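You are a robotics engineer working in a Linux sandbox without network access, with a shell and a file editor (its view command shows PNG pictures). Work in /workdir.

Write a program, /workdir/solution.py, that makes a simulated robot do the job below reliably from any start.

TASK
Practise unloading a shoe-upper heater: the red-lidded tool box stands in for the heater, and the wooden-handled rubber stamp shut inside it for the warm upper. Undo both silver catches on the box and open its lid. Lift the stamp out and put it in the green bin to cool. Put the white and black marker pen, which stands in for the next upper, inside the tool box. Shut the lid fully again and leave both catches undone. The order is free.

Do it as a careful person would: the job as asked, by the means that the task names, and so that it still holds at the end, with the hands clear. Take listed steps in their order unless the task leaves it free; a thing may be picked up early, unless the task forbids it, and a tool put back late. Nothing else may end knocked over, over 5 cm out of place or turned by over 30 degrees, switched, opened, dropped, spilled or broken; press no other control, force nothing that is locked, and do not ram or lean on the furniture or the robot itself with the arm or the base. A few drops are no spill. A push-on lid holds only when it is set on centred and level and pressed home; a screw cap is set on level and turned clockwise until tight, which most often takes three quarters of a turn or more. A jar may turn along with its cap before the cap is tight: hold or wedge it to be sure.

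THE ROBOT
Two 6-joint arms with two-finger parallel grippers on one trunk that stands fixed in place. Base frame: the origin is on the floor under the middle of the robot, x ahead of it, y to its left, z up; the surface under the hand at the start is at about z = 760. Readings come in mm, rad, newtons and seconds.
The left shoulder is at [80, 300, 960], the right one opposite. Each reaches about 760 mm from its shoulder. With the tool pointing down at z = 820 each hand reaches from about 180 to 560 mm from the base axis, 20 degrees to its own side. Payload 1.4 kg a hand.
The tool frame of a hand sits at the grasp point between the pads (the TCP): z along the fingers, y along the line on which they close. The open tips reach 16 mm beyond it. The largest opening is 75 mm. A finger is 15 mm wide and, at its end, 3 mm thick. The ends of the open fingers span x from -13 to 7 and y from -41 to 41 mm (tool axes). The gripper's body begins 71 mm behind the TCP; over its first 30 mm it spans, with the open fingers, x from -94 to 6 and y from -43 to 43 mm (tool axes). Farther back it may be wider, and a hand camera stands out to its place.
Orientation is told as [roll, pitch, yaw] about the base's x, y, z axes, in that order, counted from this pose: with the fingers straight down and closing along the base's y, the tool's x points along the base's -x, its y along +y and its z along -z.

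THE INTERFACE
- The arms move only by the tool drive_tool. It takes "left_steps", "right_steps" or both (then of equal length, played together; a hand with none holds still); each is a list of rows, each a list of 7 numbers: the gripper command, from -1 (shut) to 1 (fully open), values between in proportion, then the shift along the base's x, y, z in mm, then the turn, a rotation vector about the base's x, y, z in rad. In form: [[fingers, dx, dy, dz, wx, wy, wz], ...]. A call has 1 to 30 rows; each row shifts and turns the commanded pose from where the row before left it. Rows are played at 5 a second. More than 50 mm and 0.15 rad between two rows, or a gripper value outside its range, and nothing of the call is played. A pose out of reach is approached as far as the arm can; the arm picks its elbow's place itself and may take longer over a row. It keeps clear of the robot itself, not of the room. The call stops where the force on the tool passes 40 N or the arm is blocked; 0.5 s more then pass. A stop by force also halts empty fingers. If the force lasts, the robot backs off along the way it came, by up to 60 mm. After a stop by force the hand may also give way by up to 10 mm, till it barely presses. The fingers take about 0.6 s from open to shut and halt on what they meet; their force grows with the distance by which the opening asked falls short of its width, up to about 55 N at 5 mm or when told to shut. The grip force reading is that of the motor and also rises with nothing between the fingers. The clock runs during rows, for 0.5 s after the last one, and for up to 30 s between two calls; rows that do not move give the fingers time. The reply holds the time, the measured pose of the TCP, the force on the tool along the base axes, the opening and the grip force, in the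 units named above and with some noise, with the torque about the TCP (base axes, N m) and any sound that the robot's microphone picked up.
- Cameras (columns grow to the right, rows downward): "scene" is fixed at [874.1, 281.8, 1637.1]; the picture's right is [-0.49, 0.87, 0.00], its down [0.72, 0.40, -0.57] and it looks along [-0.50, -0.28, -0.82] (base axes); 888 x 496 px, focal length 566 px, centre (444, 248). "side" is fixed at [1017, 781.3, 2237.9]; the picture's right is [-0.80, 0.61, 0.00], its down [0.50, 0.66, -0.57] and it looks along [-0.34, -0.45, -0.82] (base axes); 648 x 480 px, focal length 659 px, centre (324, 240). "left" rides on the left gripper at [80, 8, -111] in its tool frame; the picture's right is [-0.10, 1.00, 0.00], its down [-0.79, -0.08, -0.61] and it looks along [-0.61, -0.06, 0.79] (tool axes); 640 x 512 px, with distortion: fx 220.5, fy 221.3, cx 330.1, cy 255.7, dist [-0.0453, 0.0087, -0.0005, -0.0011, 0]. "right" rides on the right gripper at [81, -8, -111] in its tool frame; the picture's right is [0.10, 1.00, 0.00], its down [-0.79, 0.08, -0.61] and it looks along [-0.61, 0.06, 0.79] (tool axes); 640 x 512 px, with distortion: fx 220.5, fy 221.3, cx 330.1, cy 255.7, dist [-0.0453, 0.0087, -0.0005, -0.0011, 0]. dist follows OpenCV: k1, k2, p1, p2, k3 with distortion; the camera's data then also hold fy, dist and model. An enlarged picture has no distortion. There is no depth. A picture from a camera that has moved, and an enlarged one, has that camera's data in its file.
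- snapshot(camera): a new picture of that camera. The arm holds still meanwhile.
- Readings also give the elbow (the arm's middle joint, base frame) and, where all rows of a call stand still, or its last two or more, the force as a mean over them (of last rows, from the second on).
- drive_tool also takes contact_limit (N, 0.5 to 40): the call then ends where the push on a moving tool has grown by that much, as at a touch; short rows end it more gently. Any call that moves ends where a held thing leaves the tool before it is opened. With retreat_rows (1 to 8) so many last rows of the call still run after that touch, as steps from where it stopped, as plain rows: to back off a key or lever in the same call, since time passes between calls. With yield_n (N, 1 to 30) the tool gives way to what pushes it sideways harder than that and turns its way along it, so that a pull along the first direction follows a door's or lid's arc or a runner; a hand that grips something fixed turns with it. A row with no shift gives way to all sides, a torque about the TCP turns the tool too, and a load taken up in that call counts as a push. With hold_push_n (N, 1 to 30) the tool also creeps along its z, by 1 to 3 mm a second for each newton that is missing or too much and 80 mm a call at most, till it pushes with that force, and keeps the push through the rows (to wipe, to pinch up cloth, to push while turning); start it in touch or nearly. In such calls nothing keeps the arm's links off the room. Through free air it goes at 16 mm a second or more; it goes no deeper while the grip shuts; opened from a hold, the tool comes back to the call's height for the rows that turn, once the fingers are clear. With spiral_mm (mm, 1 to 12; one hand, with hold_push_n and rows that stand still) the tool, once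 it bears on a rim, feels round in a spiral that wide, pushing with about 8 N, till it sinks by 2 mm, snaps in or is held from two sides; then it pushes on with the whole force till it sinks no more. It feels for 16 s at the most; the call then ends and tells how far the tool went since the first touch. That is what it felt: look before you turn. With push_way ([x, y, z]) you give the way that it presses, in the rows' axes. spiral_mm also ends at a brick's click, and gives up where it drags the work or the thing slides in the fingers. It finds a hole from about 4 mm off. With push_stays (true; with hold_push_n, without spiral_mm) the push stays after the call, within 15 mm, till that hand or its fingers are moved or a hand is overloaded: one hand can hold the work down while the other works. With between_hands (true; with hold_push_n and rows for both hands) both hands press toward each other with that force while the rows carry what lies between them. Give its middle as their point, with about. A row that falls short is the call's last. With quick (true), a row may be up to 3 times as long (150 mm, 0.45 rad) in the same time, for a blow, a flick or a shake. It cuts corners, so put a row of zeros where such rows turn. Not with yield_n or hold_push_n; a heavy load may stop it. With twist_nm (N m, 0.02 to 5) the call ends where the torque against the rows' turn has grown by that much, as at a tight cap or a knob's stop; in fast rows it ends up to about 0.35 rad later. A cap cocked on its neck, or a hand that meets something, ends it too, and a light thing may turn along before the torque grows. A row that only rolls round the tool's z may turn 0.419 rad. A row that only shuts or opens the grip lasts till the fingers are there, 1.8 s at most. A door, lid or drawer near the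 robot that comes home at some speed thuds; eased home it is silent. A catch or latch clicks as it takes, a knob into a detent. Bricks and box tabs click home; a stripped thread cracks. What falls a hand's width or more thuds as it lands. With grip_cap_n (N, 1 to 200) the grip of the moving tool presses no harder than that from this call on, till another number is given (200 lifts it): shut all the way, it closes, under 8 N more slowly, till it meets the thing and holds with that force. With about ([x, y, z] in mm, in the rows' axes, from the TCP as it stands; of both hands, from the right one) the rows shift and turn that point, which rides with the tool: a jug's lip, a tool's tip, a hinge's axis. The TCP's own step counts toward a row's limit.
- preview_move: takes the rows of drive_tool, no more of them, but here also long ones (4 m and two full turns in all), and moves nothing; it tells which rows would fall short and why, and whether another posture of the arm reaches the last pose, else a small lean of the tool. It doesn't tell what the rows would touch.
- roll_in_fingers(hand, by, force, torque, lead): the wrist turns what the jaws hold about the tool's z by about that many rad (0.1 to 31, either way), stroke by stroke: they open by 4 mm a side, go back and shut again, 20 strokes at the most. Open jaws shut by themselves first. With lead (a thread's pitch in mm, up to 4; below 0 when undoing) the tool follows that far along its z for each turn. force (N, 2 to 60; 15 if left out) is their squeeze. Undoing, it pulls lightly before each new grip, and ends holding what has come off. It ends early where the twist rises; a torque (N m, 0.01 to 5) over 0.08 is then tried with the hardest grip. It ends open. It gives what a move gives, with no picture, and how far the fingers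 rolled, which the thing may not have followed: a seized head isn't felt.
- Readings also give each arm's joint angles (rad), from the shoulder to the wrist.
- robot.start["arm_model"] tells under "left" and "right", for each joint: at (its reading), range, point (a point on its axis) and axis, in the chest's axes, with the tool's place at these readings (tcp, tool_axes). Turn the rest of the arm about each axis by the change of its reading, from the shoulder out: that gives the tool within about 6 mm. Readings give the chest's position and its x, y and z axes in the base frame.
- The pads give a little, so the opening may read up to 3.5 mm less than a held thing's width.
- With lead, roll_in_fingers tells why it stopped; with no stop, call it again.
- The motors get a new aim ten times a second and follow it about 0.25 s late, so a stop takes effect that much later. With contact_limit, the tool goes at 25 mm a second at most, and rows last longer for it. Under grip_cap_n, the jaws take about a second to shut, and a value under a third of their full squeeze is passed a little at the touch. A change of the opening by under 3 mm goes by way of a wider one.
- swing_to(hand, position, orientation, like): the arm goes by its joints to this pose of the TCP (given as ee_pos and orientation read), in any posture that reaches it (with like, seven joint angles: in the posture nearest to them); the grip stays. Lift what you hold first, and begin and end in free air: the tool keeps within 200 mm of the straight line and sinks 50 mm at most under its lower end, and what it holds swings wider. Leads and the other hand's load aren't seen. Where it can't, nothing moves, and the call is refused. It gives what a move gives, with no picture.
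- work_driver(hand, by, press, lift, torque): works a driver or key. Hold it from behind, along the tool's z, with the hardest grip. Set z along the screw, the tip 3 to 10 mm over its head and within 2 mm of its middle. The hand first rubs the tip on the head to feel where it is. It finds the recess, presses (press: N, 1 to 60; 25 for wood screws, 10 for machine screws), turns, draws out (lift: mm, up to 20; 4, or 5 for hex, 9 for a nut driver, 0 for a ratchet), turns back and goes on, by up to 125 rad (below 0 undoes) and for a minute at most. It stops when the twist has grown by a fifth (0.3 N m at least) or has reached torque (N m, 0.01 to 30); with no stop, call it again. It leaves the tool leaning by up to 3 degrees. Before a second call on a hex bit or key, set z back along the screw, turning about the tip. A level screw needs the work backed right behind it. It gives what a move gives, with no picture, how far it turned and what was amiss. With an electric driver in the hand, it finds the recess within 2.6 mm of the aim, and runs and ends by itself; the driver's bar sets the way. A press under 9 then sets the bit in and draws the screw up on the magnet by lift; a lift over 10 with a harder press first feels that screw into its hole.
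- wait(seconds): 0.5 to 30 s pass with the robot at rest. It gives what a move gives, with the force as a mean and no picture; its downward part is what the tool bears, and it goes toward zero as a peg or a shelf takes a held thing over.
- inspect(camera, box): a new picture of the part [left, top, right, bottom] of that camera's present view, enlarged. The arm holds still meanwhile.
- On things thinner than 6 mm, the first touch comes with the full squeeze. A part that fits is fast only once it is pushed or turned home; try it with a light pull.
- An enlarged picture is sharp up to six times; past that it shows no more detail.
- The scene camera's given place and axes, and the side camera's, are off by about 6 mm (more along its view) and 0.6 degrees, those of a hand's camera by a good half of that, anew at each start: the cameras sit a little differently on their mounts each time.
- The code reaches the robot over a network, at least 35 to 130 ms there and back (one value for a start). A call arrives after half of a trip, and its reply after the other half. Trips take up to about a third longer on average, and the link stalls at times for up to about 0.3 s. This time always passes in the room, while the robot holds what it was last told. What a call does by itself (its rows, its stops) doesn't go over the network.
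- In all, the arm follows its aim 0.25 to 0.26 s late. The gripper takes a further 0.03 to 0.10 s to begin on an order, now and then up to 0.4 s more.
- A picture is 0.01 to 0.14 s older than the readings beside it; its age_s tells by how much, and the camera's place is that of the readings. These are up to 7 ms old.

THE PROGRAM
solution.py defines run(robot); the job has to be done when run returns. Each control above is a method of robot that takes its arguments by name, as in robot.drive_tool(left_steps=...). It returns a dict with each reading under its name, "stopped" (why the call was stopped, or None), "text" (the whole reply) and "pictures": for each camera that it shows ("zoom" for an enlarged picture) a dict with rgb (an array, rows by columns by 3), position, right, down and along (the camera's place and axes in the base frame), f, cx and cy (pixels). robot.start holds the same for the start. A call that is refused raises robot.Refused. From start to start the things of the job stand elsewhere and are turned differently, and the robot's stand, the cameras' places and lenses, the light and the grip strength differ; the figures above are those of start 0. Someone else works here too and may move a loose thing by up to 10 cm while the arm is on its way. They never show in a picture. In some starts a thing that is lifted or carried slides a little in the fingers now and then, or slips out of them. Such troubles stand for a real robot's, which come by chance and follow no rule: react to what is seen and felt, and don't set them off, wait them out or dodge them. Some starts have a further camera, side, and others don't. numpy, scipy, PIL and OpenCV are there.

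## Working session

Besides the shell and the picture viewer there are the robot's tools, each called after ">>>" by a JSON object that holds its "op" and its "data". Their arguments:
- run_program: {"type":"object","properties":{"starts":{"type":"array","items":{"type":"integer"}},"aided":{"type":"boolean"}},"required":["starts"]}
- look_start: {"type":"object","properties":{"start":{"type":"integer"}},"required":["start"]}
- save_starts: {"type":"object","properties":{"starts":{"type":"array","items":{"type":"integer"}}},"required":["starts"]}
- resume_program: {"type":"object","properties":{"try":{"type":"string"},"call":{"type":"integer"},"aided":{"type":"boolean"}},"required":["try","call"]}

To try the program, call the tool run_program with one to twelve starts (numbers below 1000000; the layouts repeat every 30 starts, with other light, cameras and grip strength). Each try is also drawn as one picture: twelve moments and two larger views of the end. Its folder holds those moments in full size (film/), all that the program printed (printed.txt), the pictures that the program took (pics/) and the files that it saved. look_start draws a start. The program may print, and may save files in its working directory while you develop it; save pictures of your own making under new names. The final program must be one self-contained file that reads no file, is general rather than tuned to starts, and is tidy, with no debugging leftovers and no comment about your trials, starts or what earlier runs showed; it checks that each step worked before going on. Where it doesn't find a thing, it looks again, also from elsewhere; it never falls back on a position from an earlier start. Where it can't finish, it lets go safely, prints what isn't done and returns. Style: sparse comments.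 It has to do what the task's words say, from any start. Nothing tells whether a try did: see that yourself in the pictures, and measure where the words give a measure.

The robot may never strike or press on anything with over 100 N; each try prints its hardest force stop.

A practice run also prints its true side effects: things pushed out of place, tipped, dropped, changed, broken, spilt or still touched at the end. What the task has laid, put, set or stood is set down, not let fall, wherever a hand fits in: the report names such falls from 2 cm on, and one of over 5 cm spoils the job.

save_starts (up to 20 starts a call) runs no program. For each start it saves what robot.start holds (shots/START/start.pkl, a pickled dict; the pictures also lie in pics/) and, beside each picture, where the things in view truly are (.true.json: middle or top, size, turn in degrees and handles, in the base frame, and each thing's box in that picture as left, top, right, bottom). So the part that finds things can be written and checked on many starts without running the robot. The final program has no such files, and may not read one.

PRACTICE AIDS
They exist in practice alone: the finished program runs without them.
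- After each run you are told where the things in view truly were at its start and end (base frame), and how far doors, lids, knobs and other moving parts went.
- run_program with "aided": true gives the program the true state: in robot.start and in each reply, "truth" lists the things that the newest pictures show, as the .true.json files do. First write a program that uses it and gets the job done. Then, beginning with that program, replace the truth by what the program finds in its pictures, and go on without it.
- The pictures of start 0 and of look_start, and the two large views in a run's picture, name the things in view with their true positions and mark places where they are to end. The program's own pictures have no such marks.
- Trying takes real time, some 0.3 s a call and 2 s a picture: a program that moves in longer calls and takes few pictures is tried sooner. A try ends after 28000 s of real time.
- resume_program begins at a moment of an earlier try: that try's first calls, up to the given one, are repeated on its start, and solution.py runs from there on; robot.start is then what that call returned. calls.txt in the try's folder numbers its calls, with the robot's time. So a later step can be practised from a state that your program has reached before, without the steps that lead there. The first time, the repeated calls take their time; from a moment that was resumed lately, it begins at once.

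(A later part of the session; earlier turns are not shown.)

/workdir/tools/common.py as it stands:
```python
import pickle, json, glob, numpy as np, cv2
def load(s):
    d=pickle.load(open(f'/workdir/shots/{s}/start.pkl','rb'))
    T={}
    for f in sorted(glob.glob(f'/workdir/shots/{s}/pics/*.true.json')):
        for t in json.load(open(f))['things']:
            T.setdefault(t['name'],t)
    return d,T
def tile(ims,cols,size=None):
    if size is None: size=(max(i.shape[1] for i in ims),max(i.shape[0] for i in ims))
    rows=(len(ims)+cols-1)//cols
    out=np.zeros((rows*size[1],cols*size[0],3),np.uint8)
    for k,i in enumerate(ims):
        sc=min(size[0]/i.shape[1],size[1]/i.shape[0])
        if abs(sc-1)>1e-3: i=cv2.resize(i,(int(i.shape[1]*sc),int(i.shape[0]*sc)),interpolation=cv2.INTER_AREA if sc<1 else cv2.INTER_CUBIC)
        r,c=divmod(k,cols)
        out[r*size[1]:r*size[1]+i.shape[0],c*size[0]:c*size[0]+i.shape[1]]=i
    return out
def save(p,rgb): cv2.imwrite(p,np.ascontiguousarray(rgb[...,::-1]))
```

View /workdir/v/sc0.png

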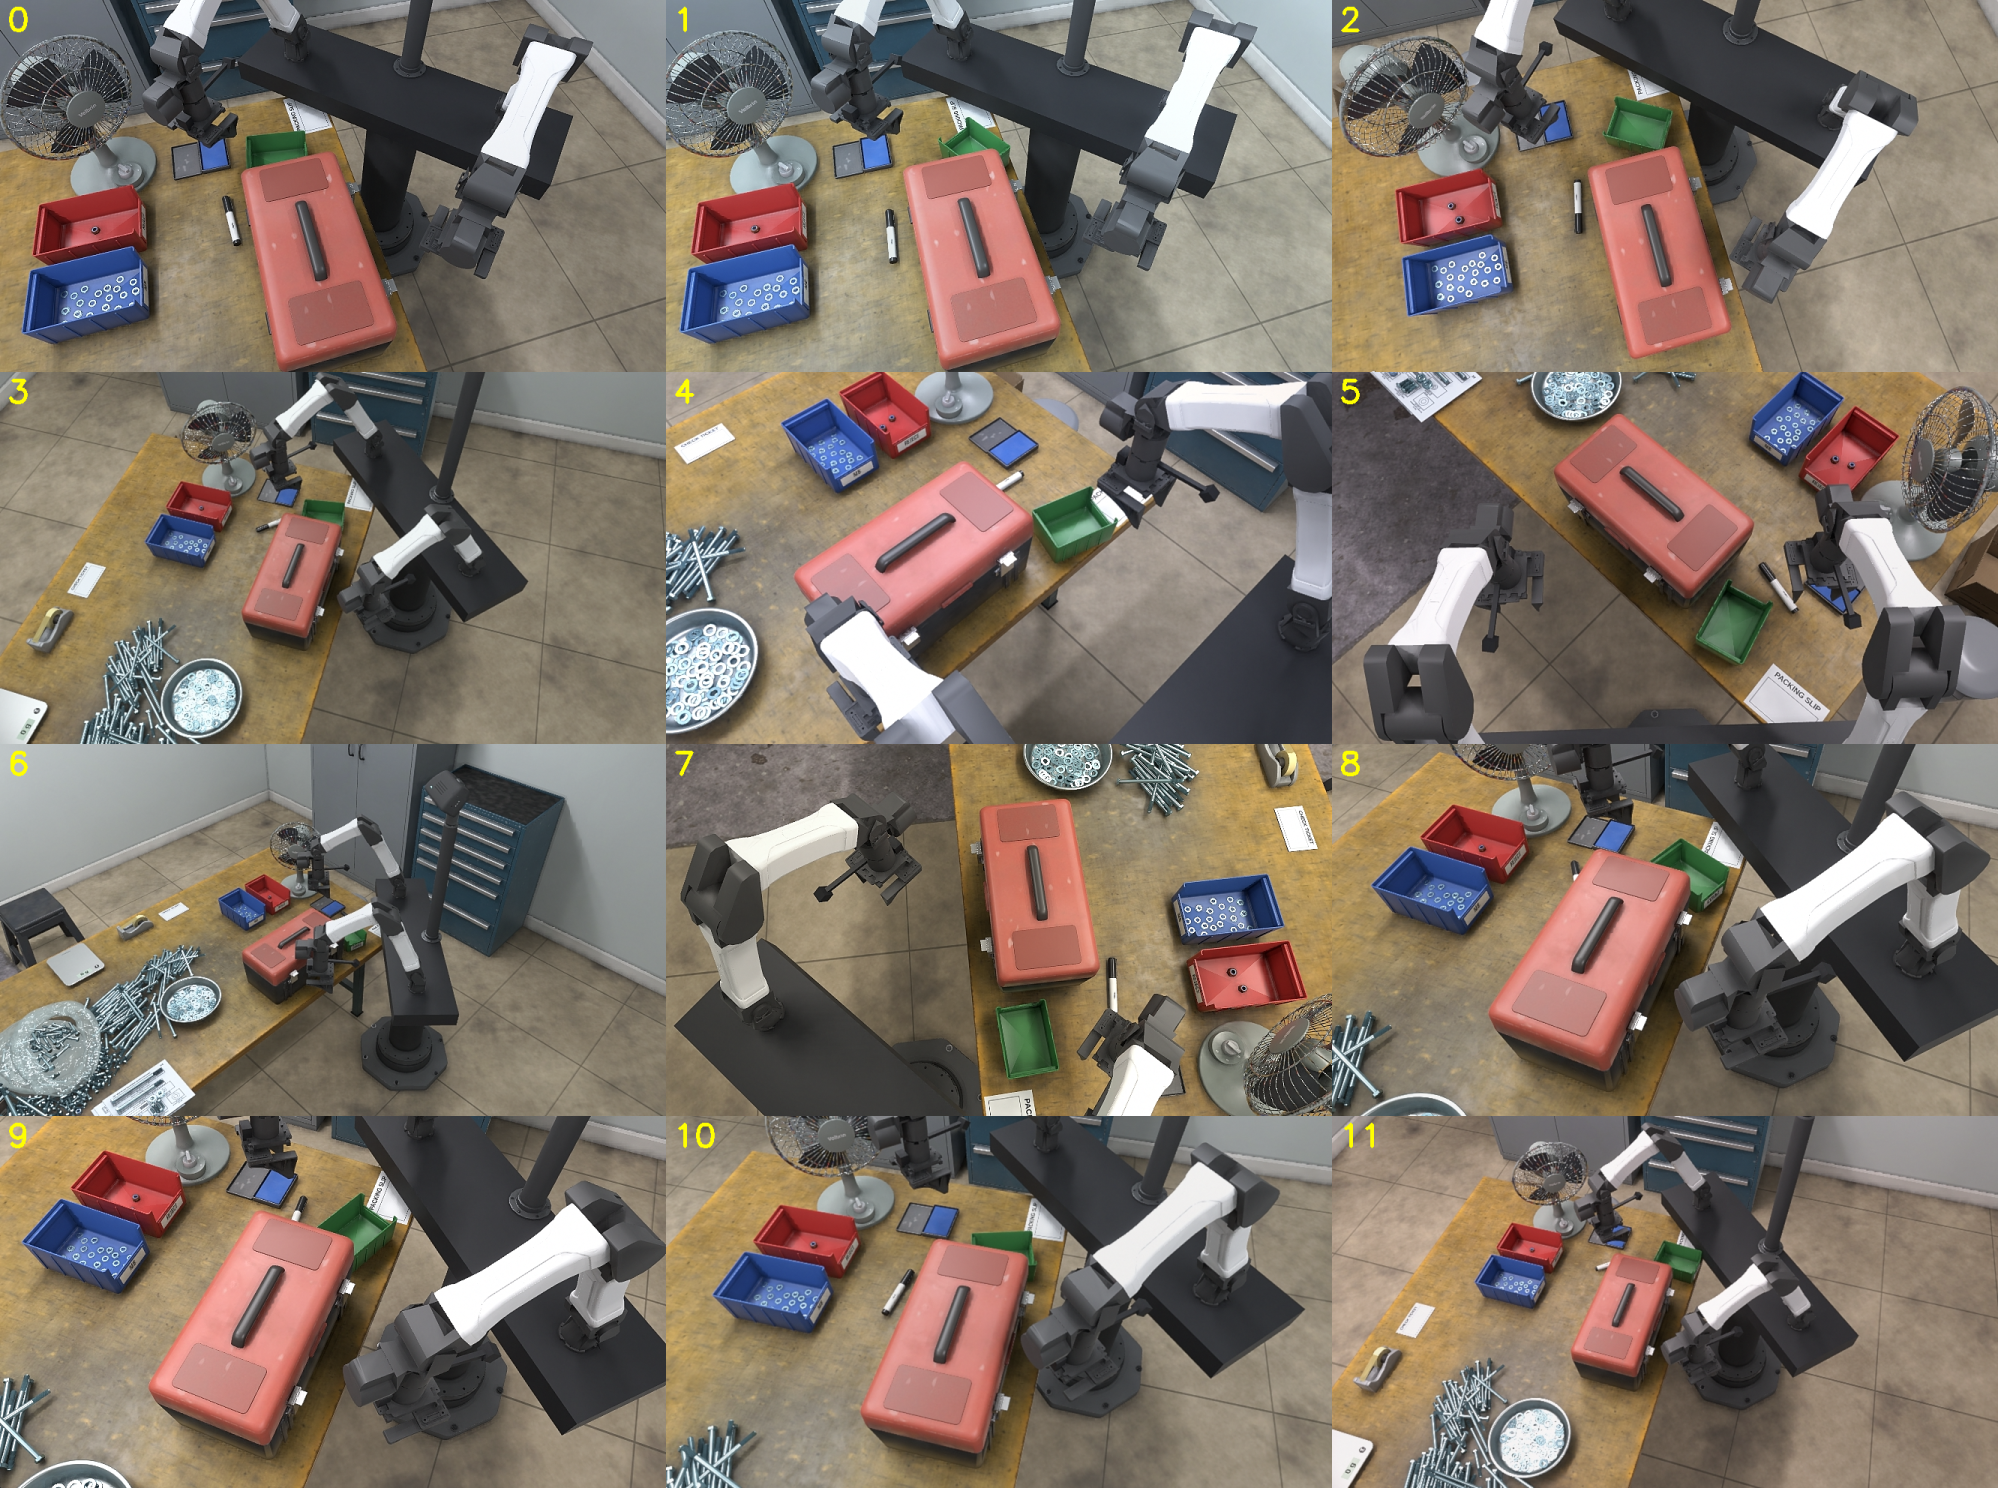

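View /workdir/v/sc1.png

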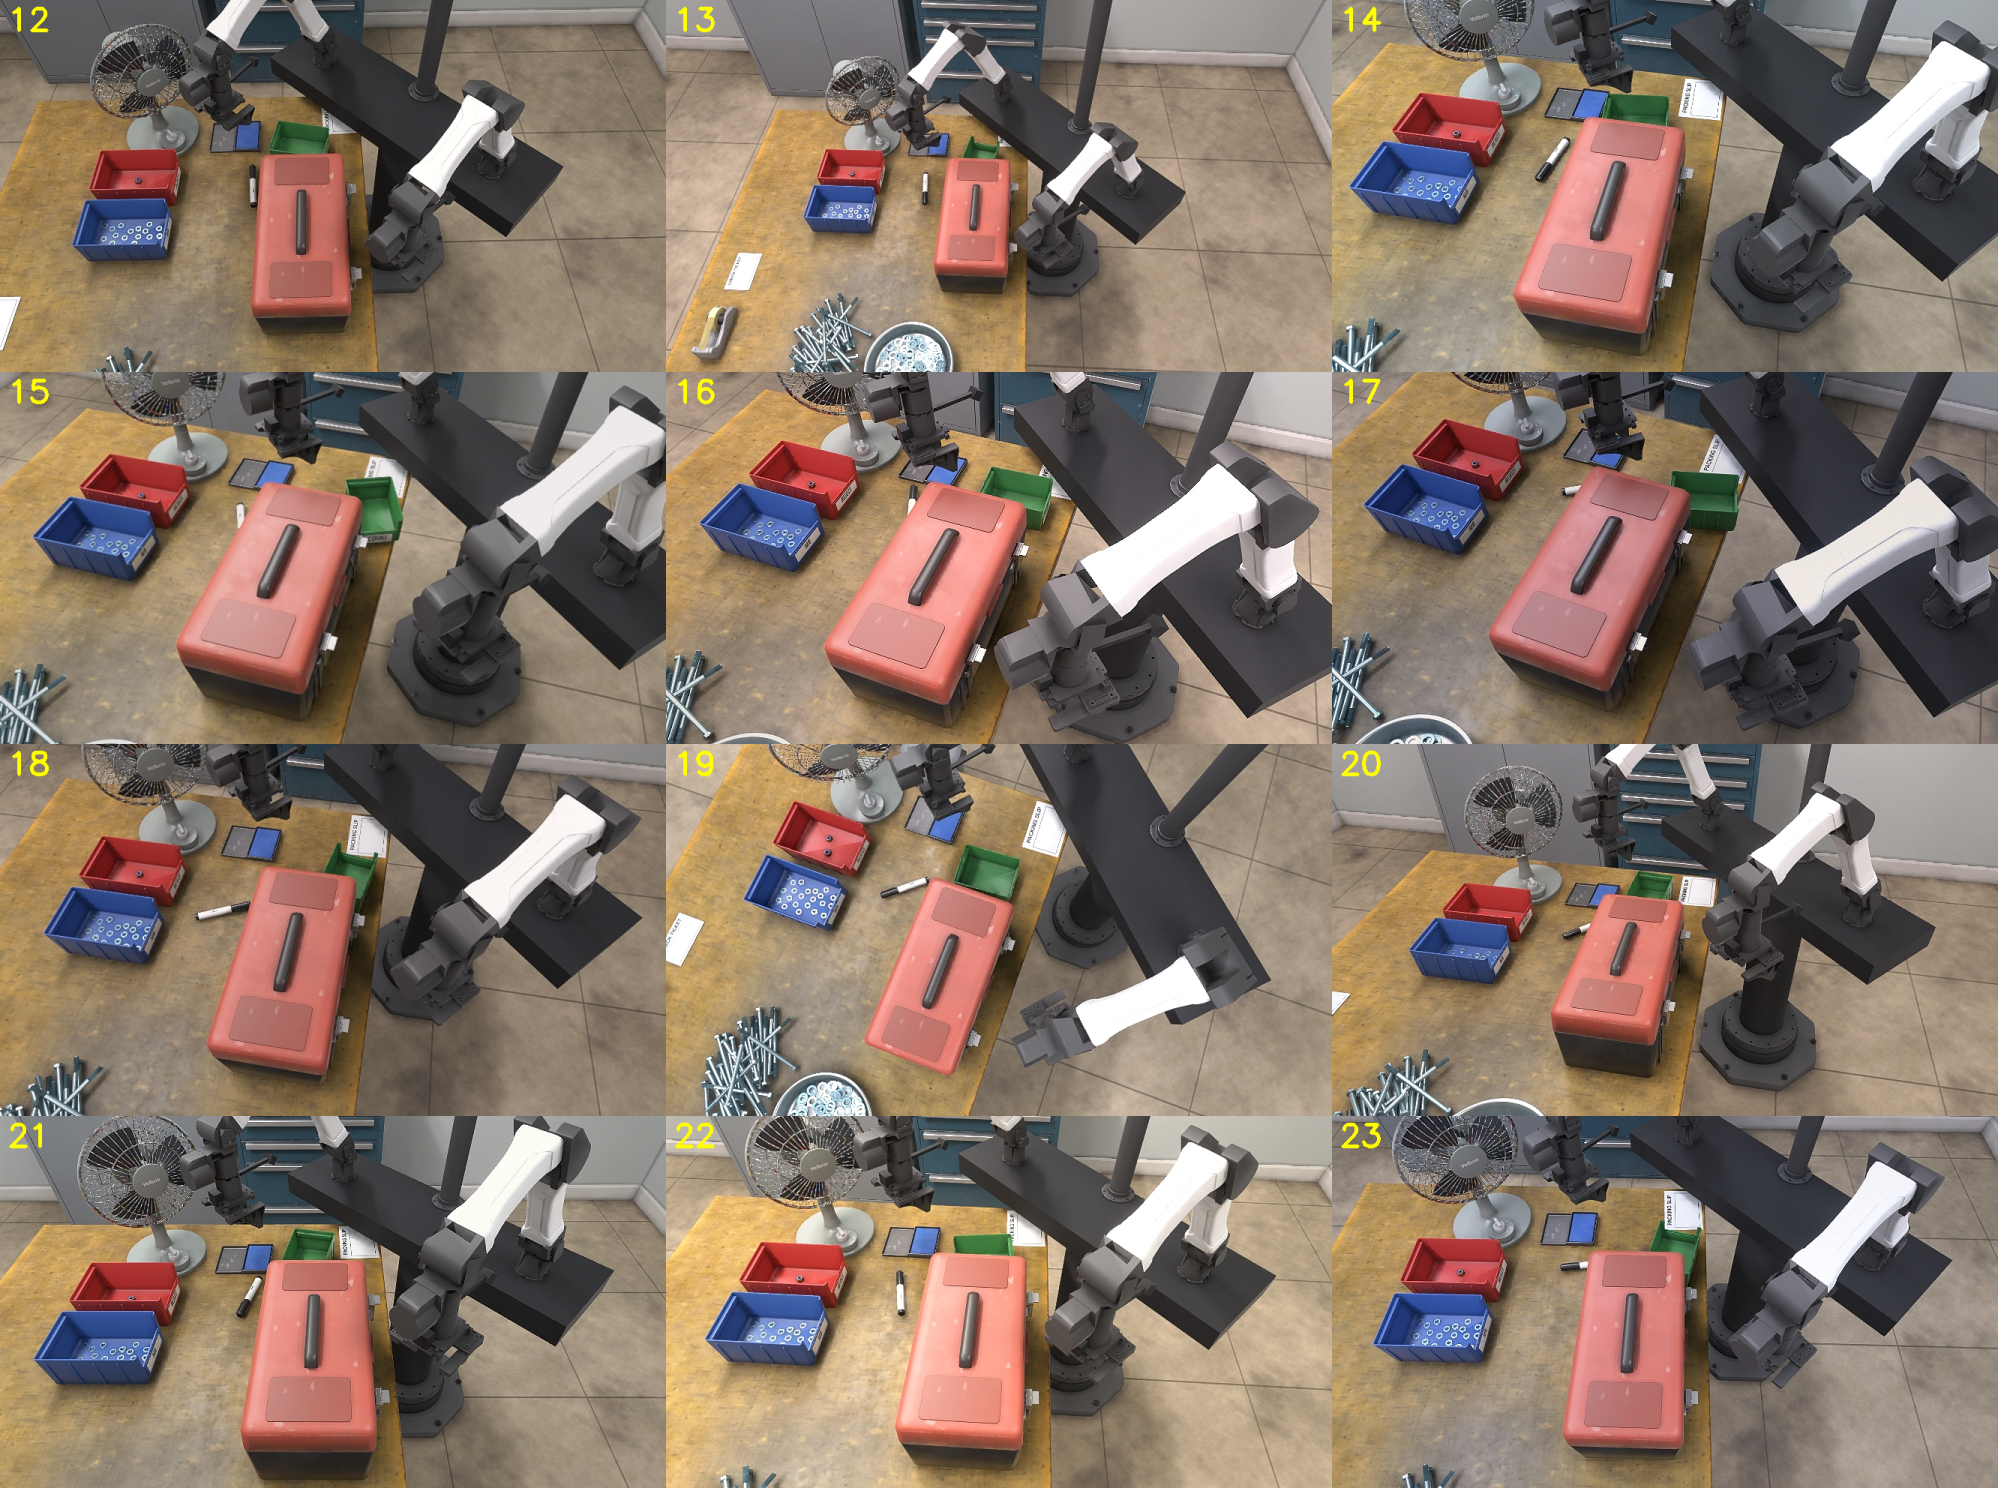

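View /workdir/v/sc2.png

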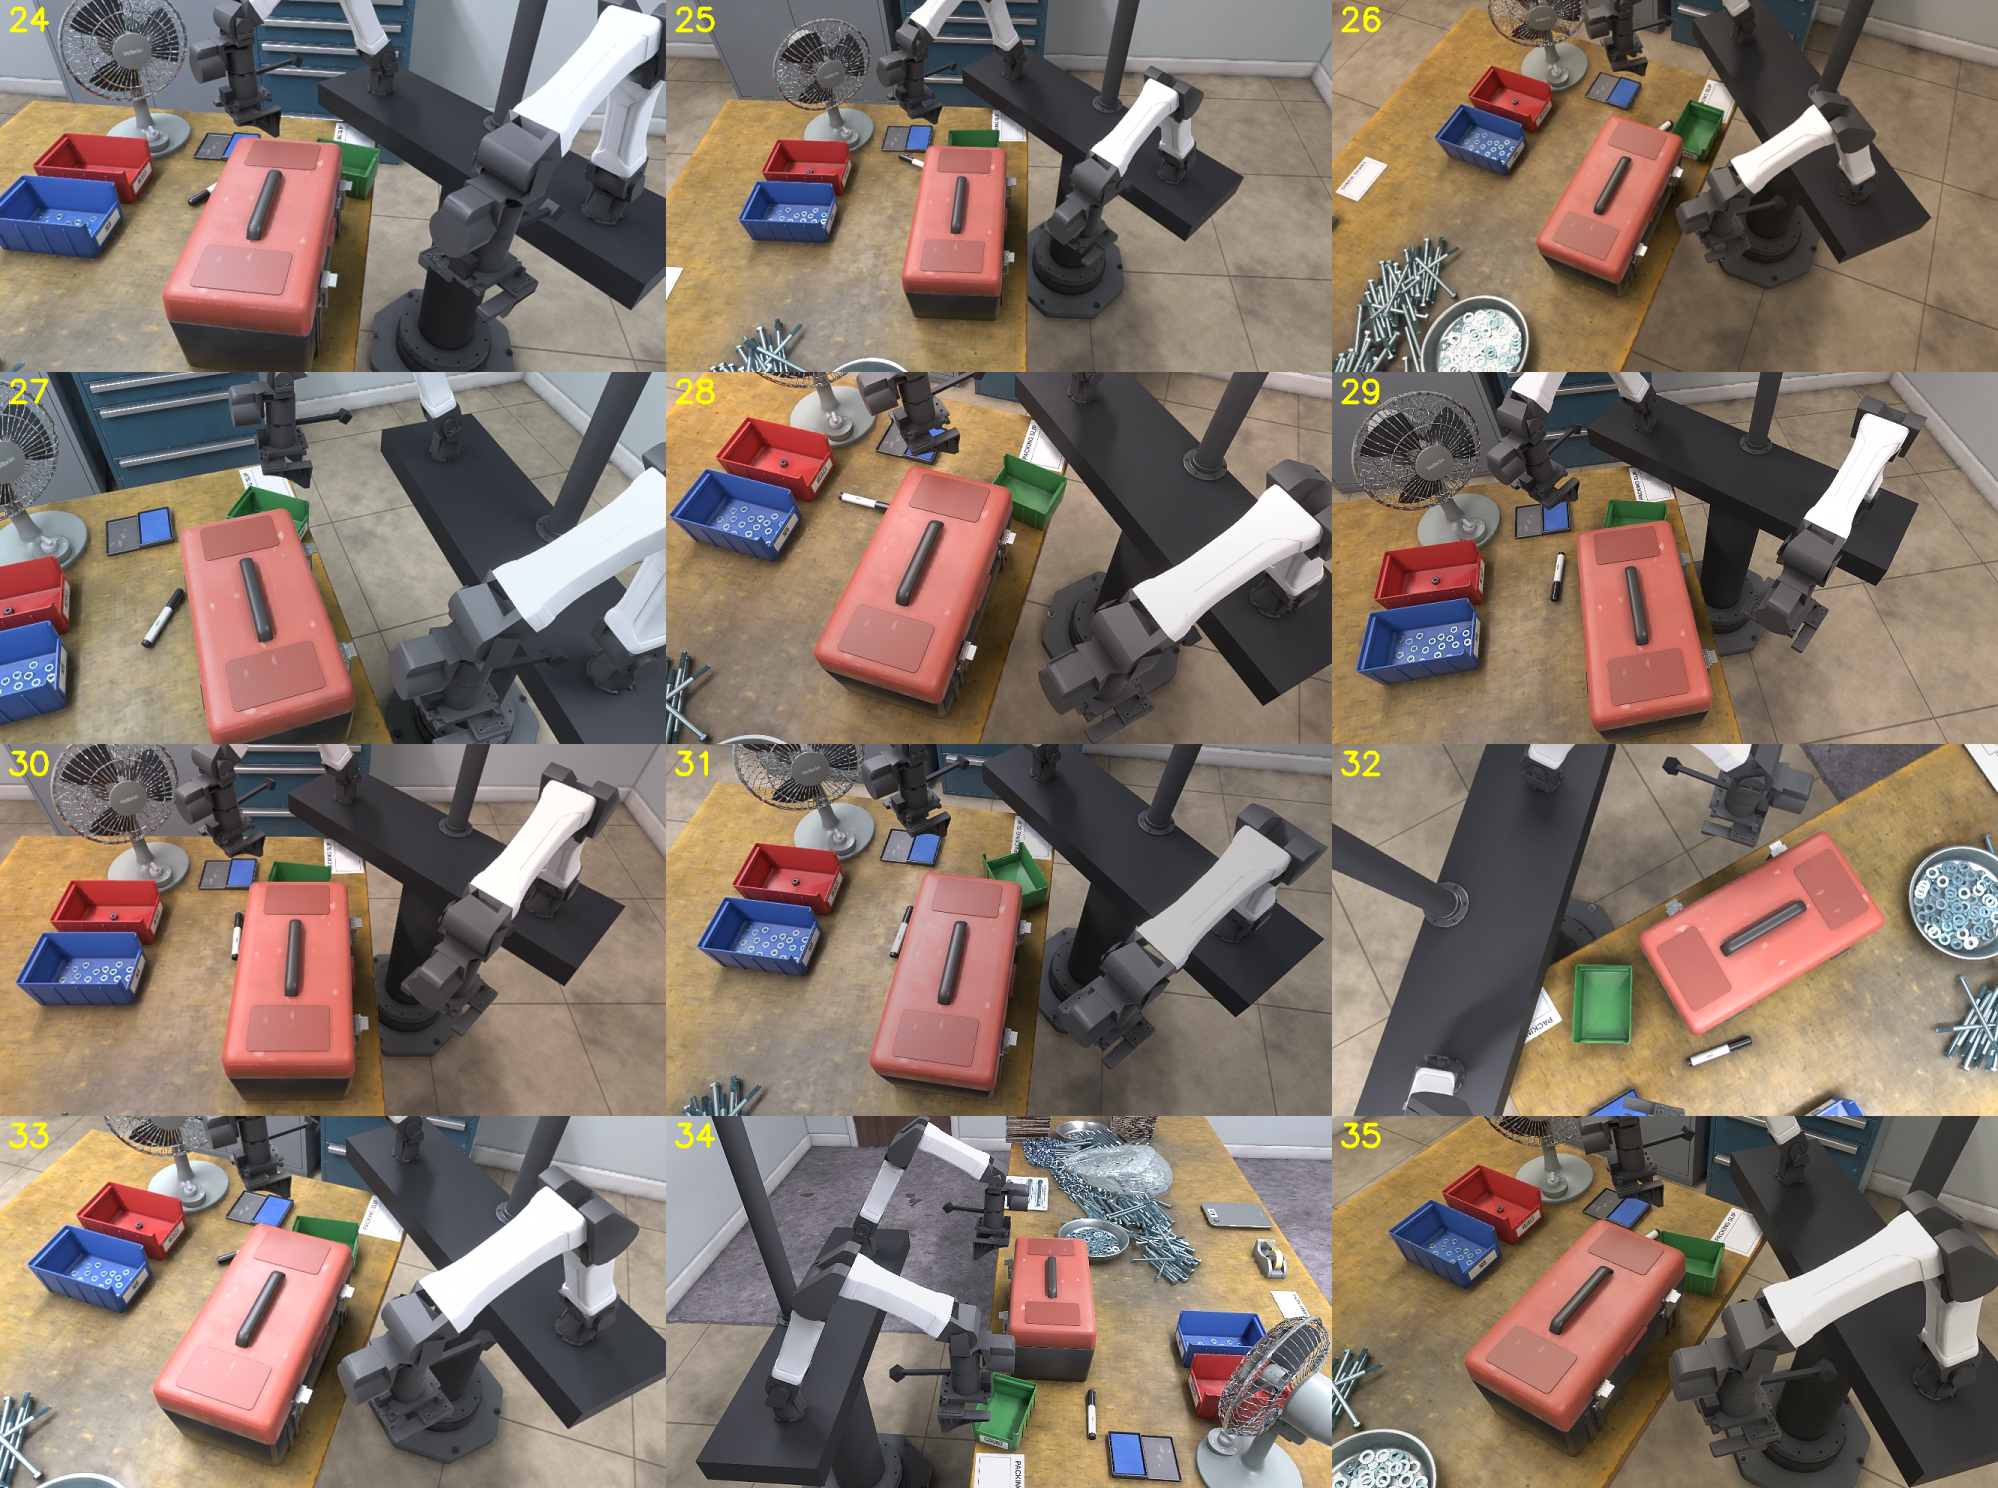

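```bash
cd /workdir; cat > solution.py <<'E'
import numpy as np
def proj(c,P):
    d=np.array(P,float)-c['position']
    z=d@c['along']
    return np.array([c['cx']+c['f']*(d@c['right'])/z,c['cy']+c['f']*(d@c['down'])/z]),z
def run(robot):
    s=robot.start
    print(s['truth'] if 'truth' in s else None)
    T={t['name']:t for t in (s['truth']['things'] if isinstance(s['truth'],dict) else s['truth'])}
    for cam in ['scene','side']:
        c=s['pictures'][cam]
        H,W=c['rgb'].shape[:2]
        for P,r in [(T['right tool box catch']['centre'],70),(T['tool box lid']['handles'][0],120),(np.array(s['right_ee_pos'])+[0,0,110],170)]:
            p,z=proj(c,P); h=r*c['f']/z
            try:
                o=robot.inspect(camera=cam,box=[int(max(0,p[0]-h*1.3)),int(max(0,p[1]-h)),int(min(W,p[0]+h*1.3)),int(min(H,p[1]+h))])
                print(o['text'][:300],{k:{a:(b if a!='rgb' else b.shape) for a,b in v.items()} for k,v in o['pictures'].items()})
            except Exception as e: print(e)
    o=robot.drive_tool(left_steps=[[1,0,0,30,0,0,0]]*4)
    print(o['text'],list(o),list(o['pictures']))
    o=robot.preview_move(left_steps=[[1,400,0,30,0,0,0]])
    print(o['text'],list(o))
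    o=robot.snapshot(camera='left')
    print(o['text'],list(o))
    o=robot.inspect(camera='left',box=[160,128,480,384])
    print(o['text'],{k:{a:(b if a!='rgb' else b.shape) for a,b in v.items()} for k,v in o['pictures'].items()})
E
```

```text
(no output)
```

>>> {"op": "run_program", "data": {"starts": [4], "aided": true}}

```text
start 4: the program ran to its end; ended at 2 s after 10 calls; force stops 0; side effects: none; picture: runs/003_start4/film.png
truly, at the start (base frame, mm): left tool box catch middle [500.0, 212.0, 880.0], turned to 0.1 degrees (shut 0.0, open 80.0); right tool box catch middle [500.0, -12.0, 880.0], turned to 0.1 degrees (shut 0.0, open 80.0); tool box lid middle [613.0, 100.0, 927.0], turned to -0.0 degrees (shut 0.0, open 105.0); counting bin middle [514.0, -222.0, 795.0], turned -16.0 degrees; marker pen middle [717.0, -194.0, 769.0], turned 87.0 degrees; tool box middle [612.0, 100.0, 821.0], turned -90.0 degrees; paper packing slip middle [512.0, -385.0, 760.0], its own corners [[457.0, -313.0, 761.0], [462.0, -461.0, 760.0], [567.0, -457.0, 760.0], [562.0, -309.0, 761.0]], 100% lying open; washer middle [701.0, 475.0, 771.0], turned 116.0 degrees; washer middle [706.0, 467.0, 772.0], turned 11.0 degrees; washer middle [697.0, 483.0, 771.0], turned -77.0 degrees; washer middle [693.0, 492.0, 768.0], turned 35.0 degrees; washer middle [683.0, 514.0, 772.0], turned -119.0 degrees; washer middle [719.0, 458.0, 768.0], turned 80.0 degrees; washer middle [695.0, 519.0, 768.0], turned -68.0 degrees; washer middle [690.0, 527.0, 770.0], turned 5.0 degrees; washer middle [717.0, 499.0, 770.0], turned -127.0 degrees
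truly, at the end (base frame, mm): left tool box catch middle [500.0, 212.0, 880.0], turned to 0.1 degrees (shut 0.0, open 80.0); right tool box catch middle [500.0, -12.0, 880.0], turned to 0.1 degrees (shut 0.0, open 80.0); tool box lid middle [613.0, 100.0, 927.0], turned to -0.0 degrees (shut 0.0, open 105.0); counting bin middle [514.0, -222.0, 795.0], turned -16.0 degrees; marker pen middle [717.0, -194.0, 769.0], turned 87.0 degrees; tool box middle [612.0, 100.0, 821.0], turned -90.0 degrees; paper packing slip middle [512.0, -385.0, 760.0], its own corners [[457.0, -313.0, 761.0], [462.0, -461.0, 760.0], [567.0, -457.0, 760.0], [562.0, -309.0, 761.0]], 100% lying open; washer middle [706.0, 467.0, 772.0], turned 11.0 degrees; washer middle [701.0, 475.0, 771.0], turned 116.0 degrees; washer middle [697.0, 483.0, 771.0], turned -77.0 degrees; washer middle [693.0, 492.0, 768.0], turned 35.0 degrees; washer middle [683.0, 514.0, 772.0], turned -119.0 degrees; ink pad middle [820.0, -300.0, 768.0], turned -90.0 degrees; washer middle [719.0, 458.0, 768.0], turned 80.0 degrees; washer middle [690.0, 527.0, 770.0], turned 5.0 degrees; washer middle [695.0, 519.0, 768.0], turned -68.0 degrees
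truly, parts that move: left tool box catch turns from 0 (shut) to 80 (open) degrees: 0.1 at the start, 0.1 to 0.1 on the way, 0.1 at the end; right tool box catch turns from 0 (shut) to 80 (open) degrees: 0.1 at the start, 0.1 to 0.1 on the way, 0.1 at the end; tool box lid turns from 0 (shut) to 105 (open) degrees: -0 at the start, -0 to -0 on the way, -0 at the end
]), 'f': 3229.7, 'cx': 184.4, 'cy': -156.7, 'age_s': 0.044, 'rgb': (480, 648, 3)}}
3.00 times; it has an f, cx and cy of its own {'zoom': {'position': array([ 151.6, -365.2, 1687.4]), 'right': array([ 0.7678, -0.6407,  0.    ]), 'down': array([-0.5014, -0.6009, -0.6225]), 'along': array([ 0.3988,  0.4779, -0.7826]), 'f': 1978.2, 'cx': 375.0, 'cy': 165.0, 'age_s': 0.044, 'rgb': (480, 648, 3)}}
1.63 times; it has an f, cx and cy of its own {'zoom': {'position': array([ 151.6, -365.2, 1687.4]), 'right': array([ 0.7678, -0.6407,  0.    ]), 'down': array([-0.5014, -0.6009, -0.6225]), 'along': array([ 0.3988,  0.4779, -0.7826]), 'f': 1076.3, 'cx': 119.2, 'cy': 88.3, 'age_s': 0.034, 'rgb': (480, 648, 3)}}
time_s: 1.9
left_ee_pos: [402.3, 300.8, 1002.1]
left_orientation: [0.005, -0.021, -0.007]
left_wrist_force: [-5.4, 0.0, -3.1]
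left_torque: [0.02, -0.21, 0.04]
left_opening: 74.9
left_grasp_force: 0.0
left_joint angles: [0.002, 0.442, 0.0, 1.192, 1.487, 1.576, -0.005]
left_elbow: [194.3, 301.8, 1197.6]
right_ee_pos: [397.4, -299.8, 884.3]
right_orientation: [0.005, -0.002, 0.004]
right_wrist_force: [0.2, -0.5, 0.5]
right_torque: [0.03, 0.02, 0.02]
right_opening: 75.0
right_grasp_force: 0.1
right_joint angles: [-0.002, 0.468, 0.0, 1.628, 1.044, 1.566, -0.005]
right_elbow: [198.7, -298.9, 1195.1]
left joints allow a turn about the tool's z of: [2.094, -2.094]
chest position: [-0.2, 0.2, 960.1]
chest axes: [[1.0, 0.0, 0.0], [0.0, 1.0, 0.0], [0.0, 0.0, 1.0]] ['stopped', 'text', 'time_s', 'left_ee_pos', 'left_orientation', 'left_wrist_force', 'left_torque', 'left_opening', 'left_grasp_force', 'left_joint angles', 'left_elbow', 'right_ee_pos', 'right_orientation', 'right_wrist_force', 'right_torque', 'right_opening', 'right_grasp_force', 'right_joint angles', 'right_elbow', "left joints allow a turn about the tool's z of", 'chest position', 'chest axes', 'truth', 'pictures'] []
left hand would fall short: row 1 (row 1: joint 4 at its end (1 is at the shoulder); short by 389.0 mm and 0.0 rad; no clear posture reaches the last pose from here) ['stopped', 'text', 'left hand would fall short', 'truth', 'pictures']
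taken ['stopped', 'text', 'taken', 'truth', 'pictures']
1.93 times; it has an f, cx and cy of its own {'zoom': {'position': array([ 319. ,  309.1, 1111.4]), 'right': array([0.1043, 0.9945, 0.0075]), 'down': array([ 0.7717, -0.0857,  0.6303]), 'along': array([ 0.6274, -0.0599, -0.7763]), 'f': 425.6, 'cx': 339.7, 'cy': 254.9, 'age_s': 0.037, 'rgb': (512, 640, 3)}}
```

```bash
cd /workdir; ls runs/003_start4 runs/003_start4/*/; cat runs/003_start4/calls.txt | cut -c1-200; head -c 600 runs/003_start4/printed.txt; cd tools; python3 -c "
from common import *
fs=sorted(glob.glob('../runs/003_start4/pics/*zoom*.png'))
print(fs)
save('../v/a.png',tile([cv2.imread(f)[...,::-1] for f in fs[:6]],2,(888,496)))
"
```

```text
runs/003_start4:
calls.txt
film
film.png
pics
printed.txt
solution.py

runs/003_start4/film/:
00_0s.png
01_0s.png
02_0s.png
03_0s.png
04_0s.png
05_0s.png
06_2s.png
07_2s.png
08_2s.png
09_2s.png
10_2s.png
11_2s.png

runs/003_start4/pics/:
000_left.json
000_left.png
000_right.json
000_right.png
000_scene.json
000_scene.png
000_side.json
000_side.png
001_zoom.json
001_zoom.png
002_zoom.json
002_zoom.png
003_zoom.json
003_zoom.png
004_zoom.json
004_zoom.png
005_zoom.json
005_zoom.png
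006_zoom.json
006_zoom.png
009_left.json
009_left.png
010_zoom.json
010_zoom.png
1 0.1 s inspect
2 0.2 s inspect
3 0.3 s inspect
4 0.4 s inspect
5 0.5 s inspect
6 0.6 s inspect
7 1.9 s drive_tool
8 2.0 s preview_move
9 2.1 s snapshot
10 2.2 s inspect
[{'name': 'left tool box catch', 'centre': [500.0, 212.0, 880.0], 'handles': [[491.0, 212.0, 902.0]], 'moves': 'turns', 'axis': [0.0, -1.0, 0.0], 'pivot': [509.0, 212.0, 859.0], 'now': 0.1, 'shut_open': [0.0, 80.0]}, {'name': 'right tool box catch', 'centre': [500.0, -12.0, 880.0], 'handles': [[491.0, -12.0, 902.0]], 'moves': 'turns', 'axis': [0.0, -1.0, 0.0], 'pivot': [509.0, -12.0, 859.0], 'now': 0.1, 'shut_open': [0.0, 80.0]}, {'name': 'tool box lid', 'centre': [613.0, 100.0, 927.0], 'handles': [[508.0, 100.0, 890.0]], 'moves': 'turns', 'axis': [0.0, 1.0, 0.0], 'pivot': [721.0, 100.0, 884.0['../runs/003_start4/pics/001_zoom.png', '../runs/003_start4/pics/002_zoom.png', '../runs/003_start4/pics/003_zoom.png', '../runs/003_start4/pics/004_zoom.png', '../runs/003_start4/pics/005_zoom.png', '../runs/003_start4/pics/006_zoom.png', '../runs/003_start4/pics/010_zoom.png']
```

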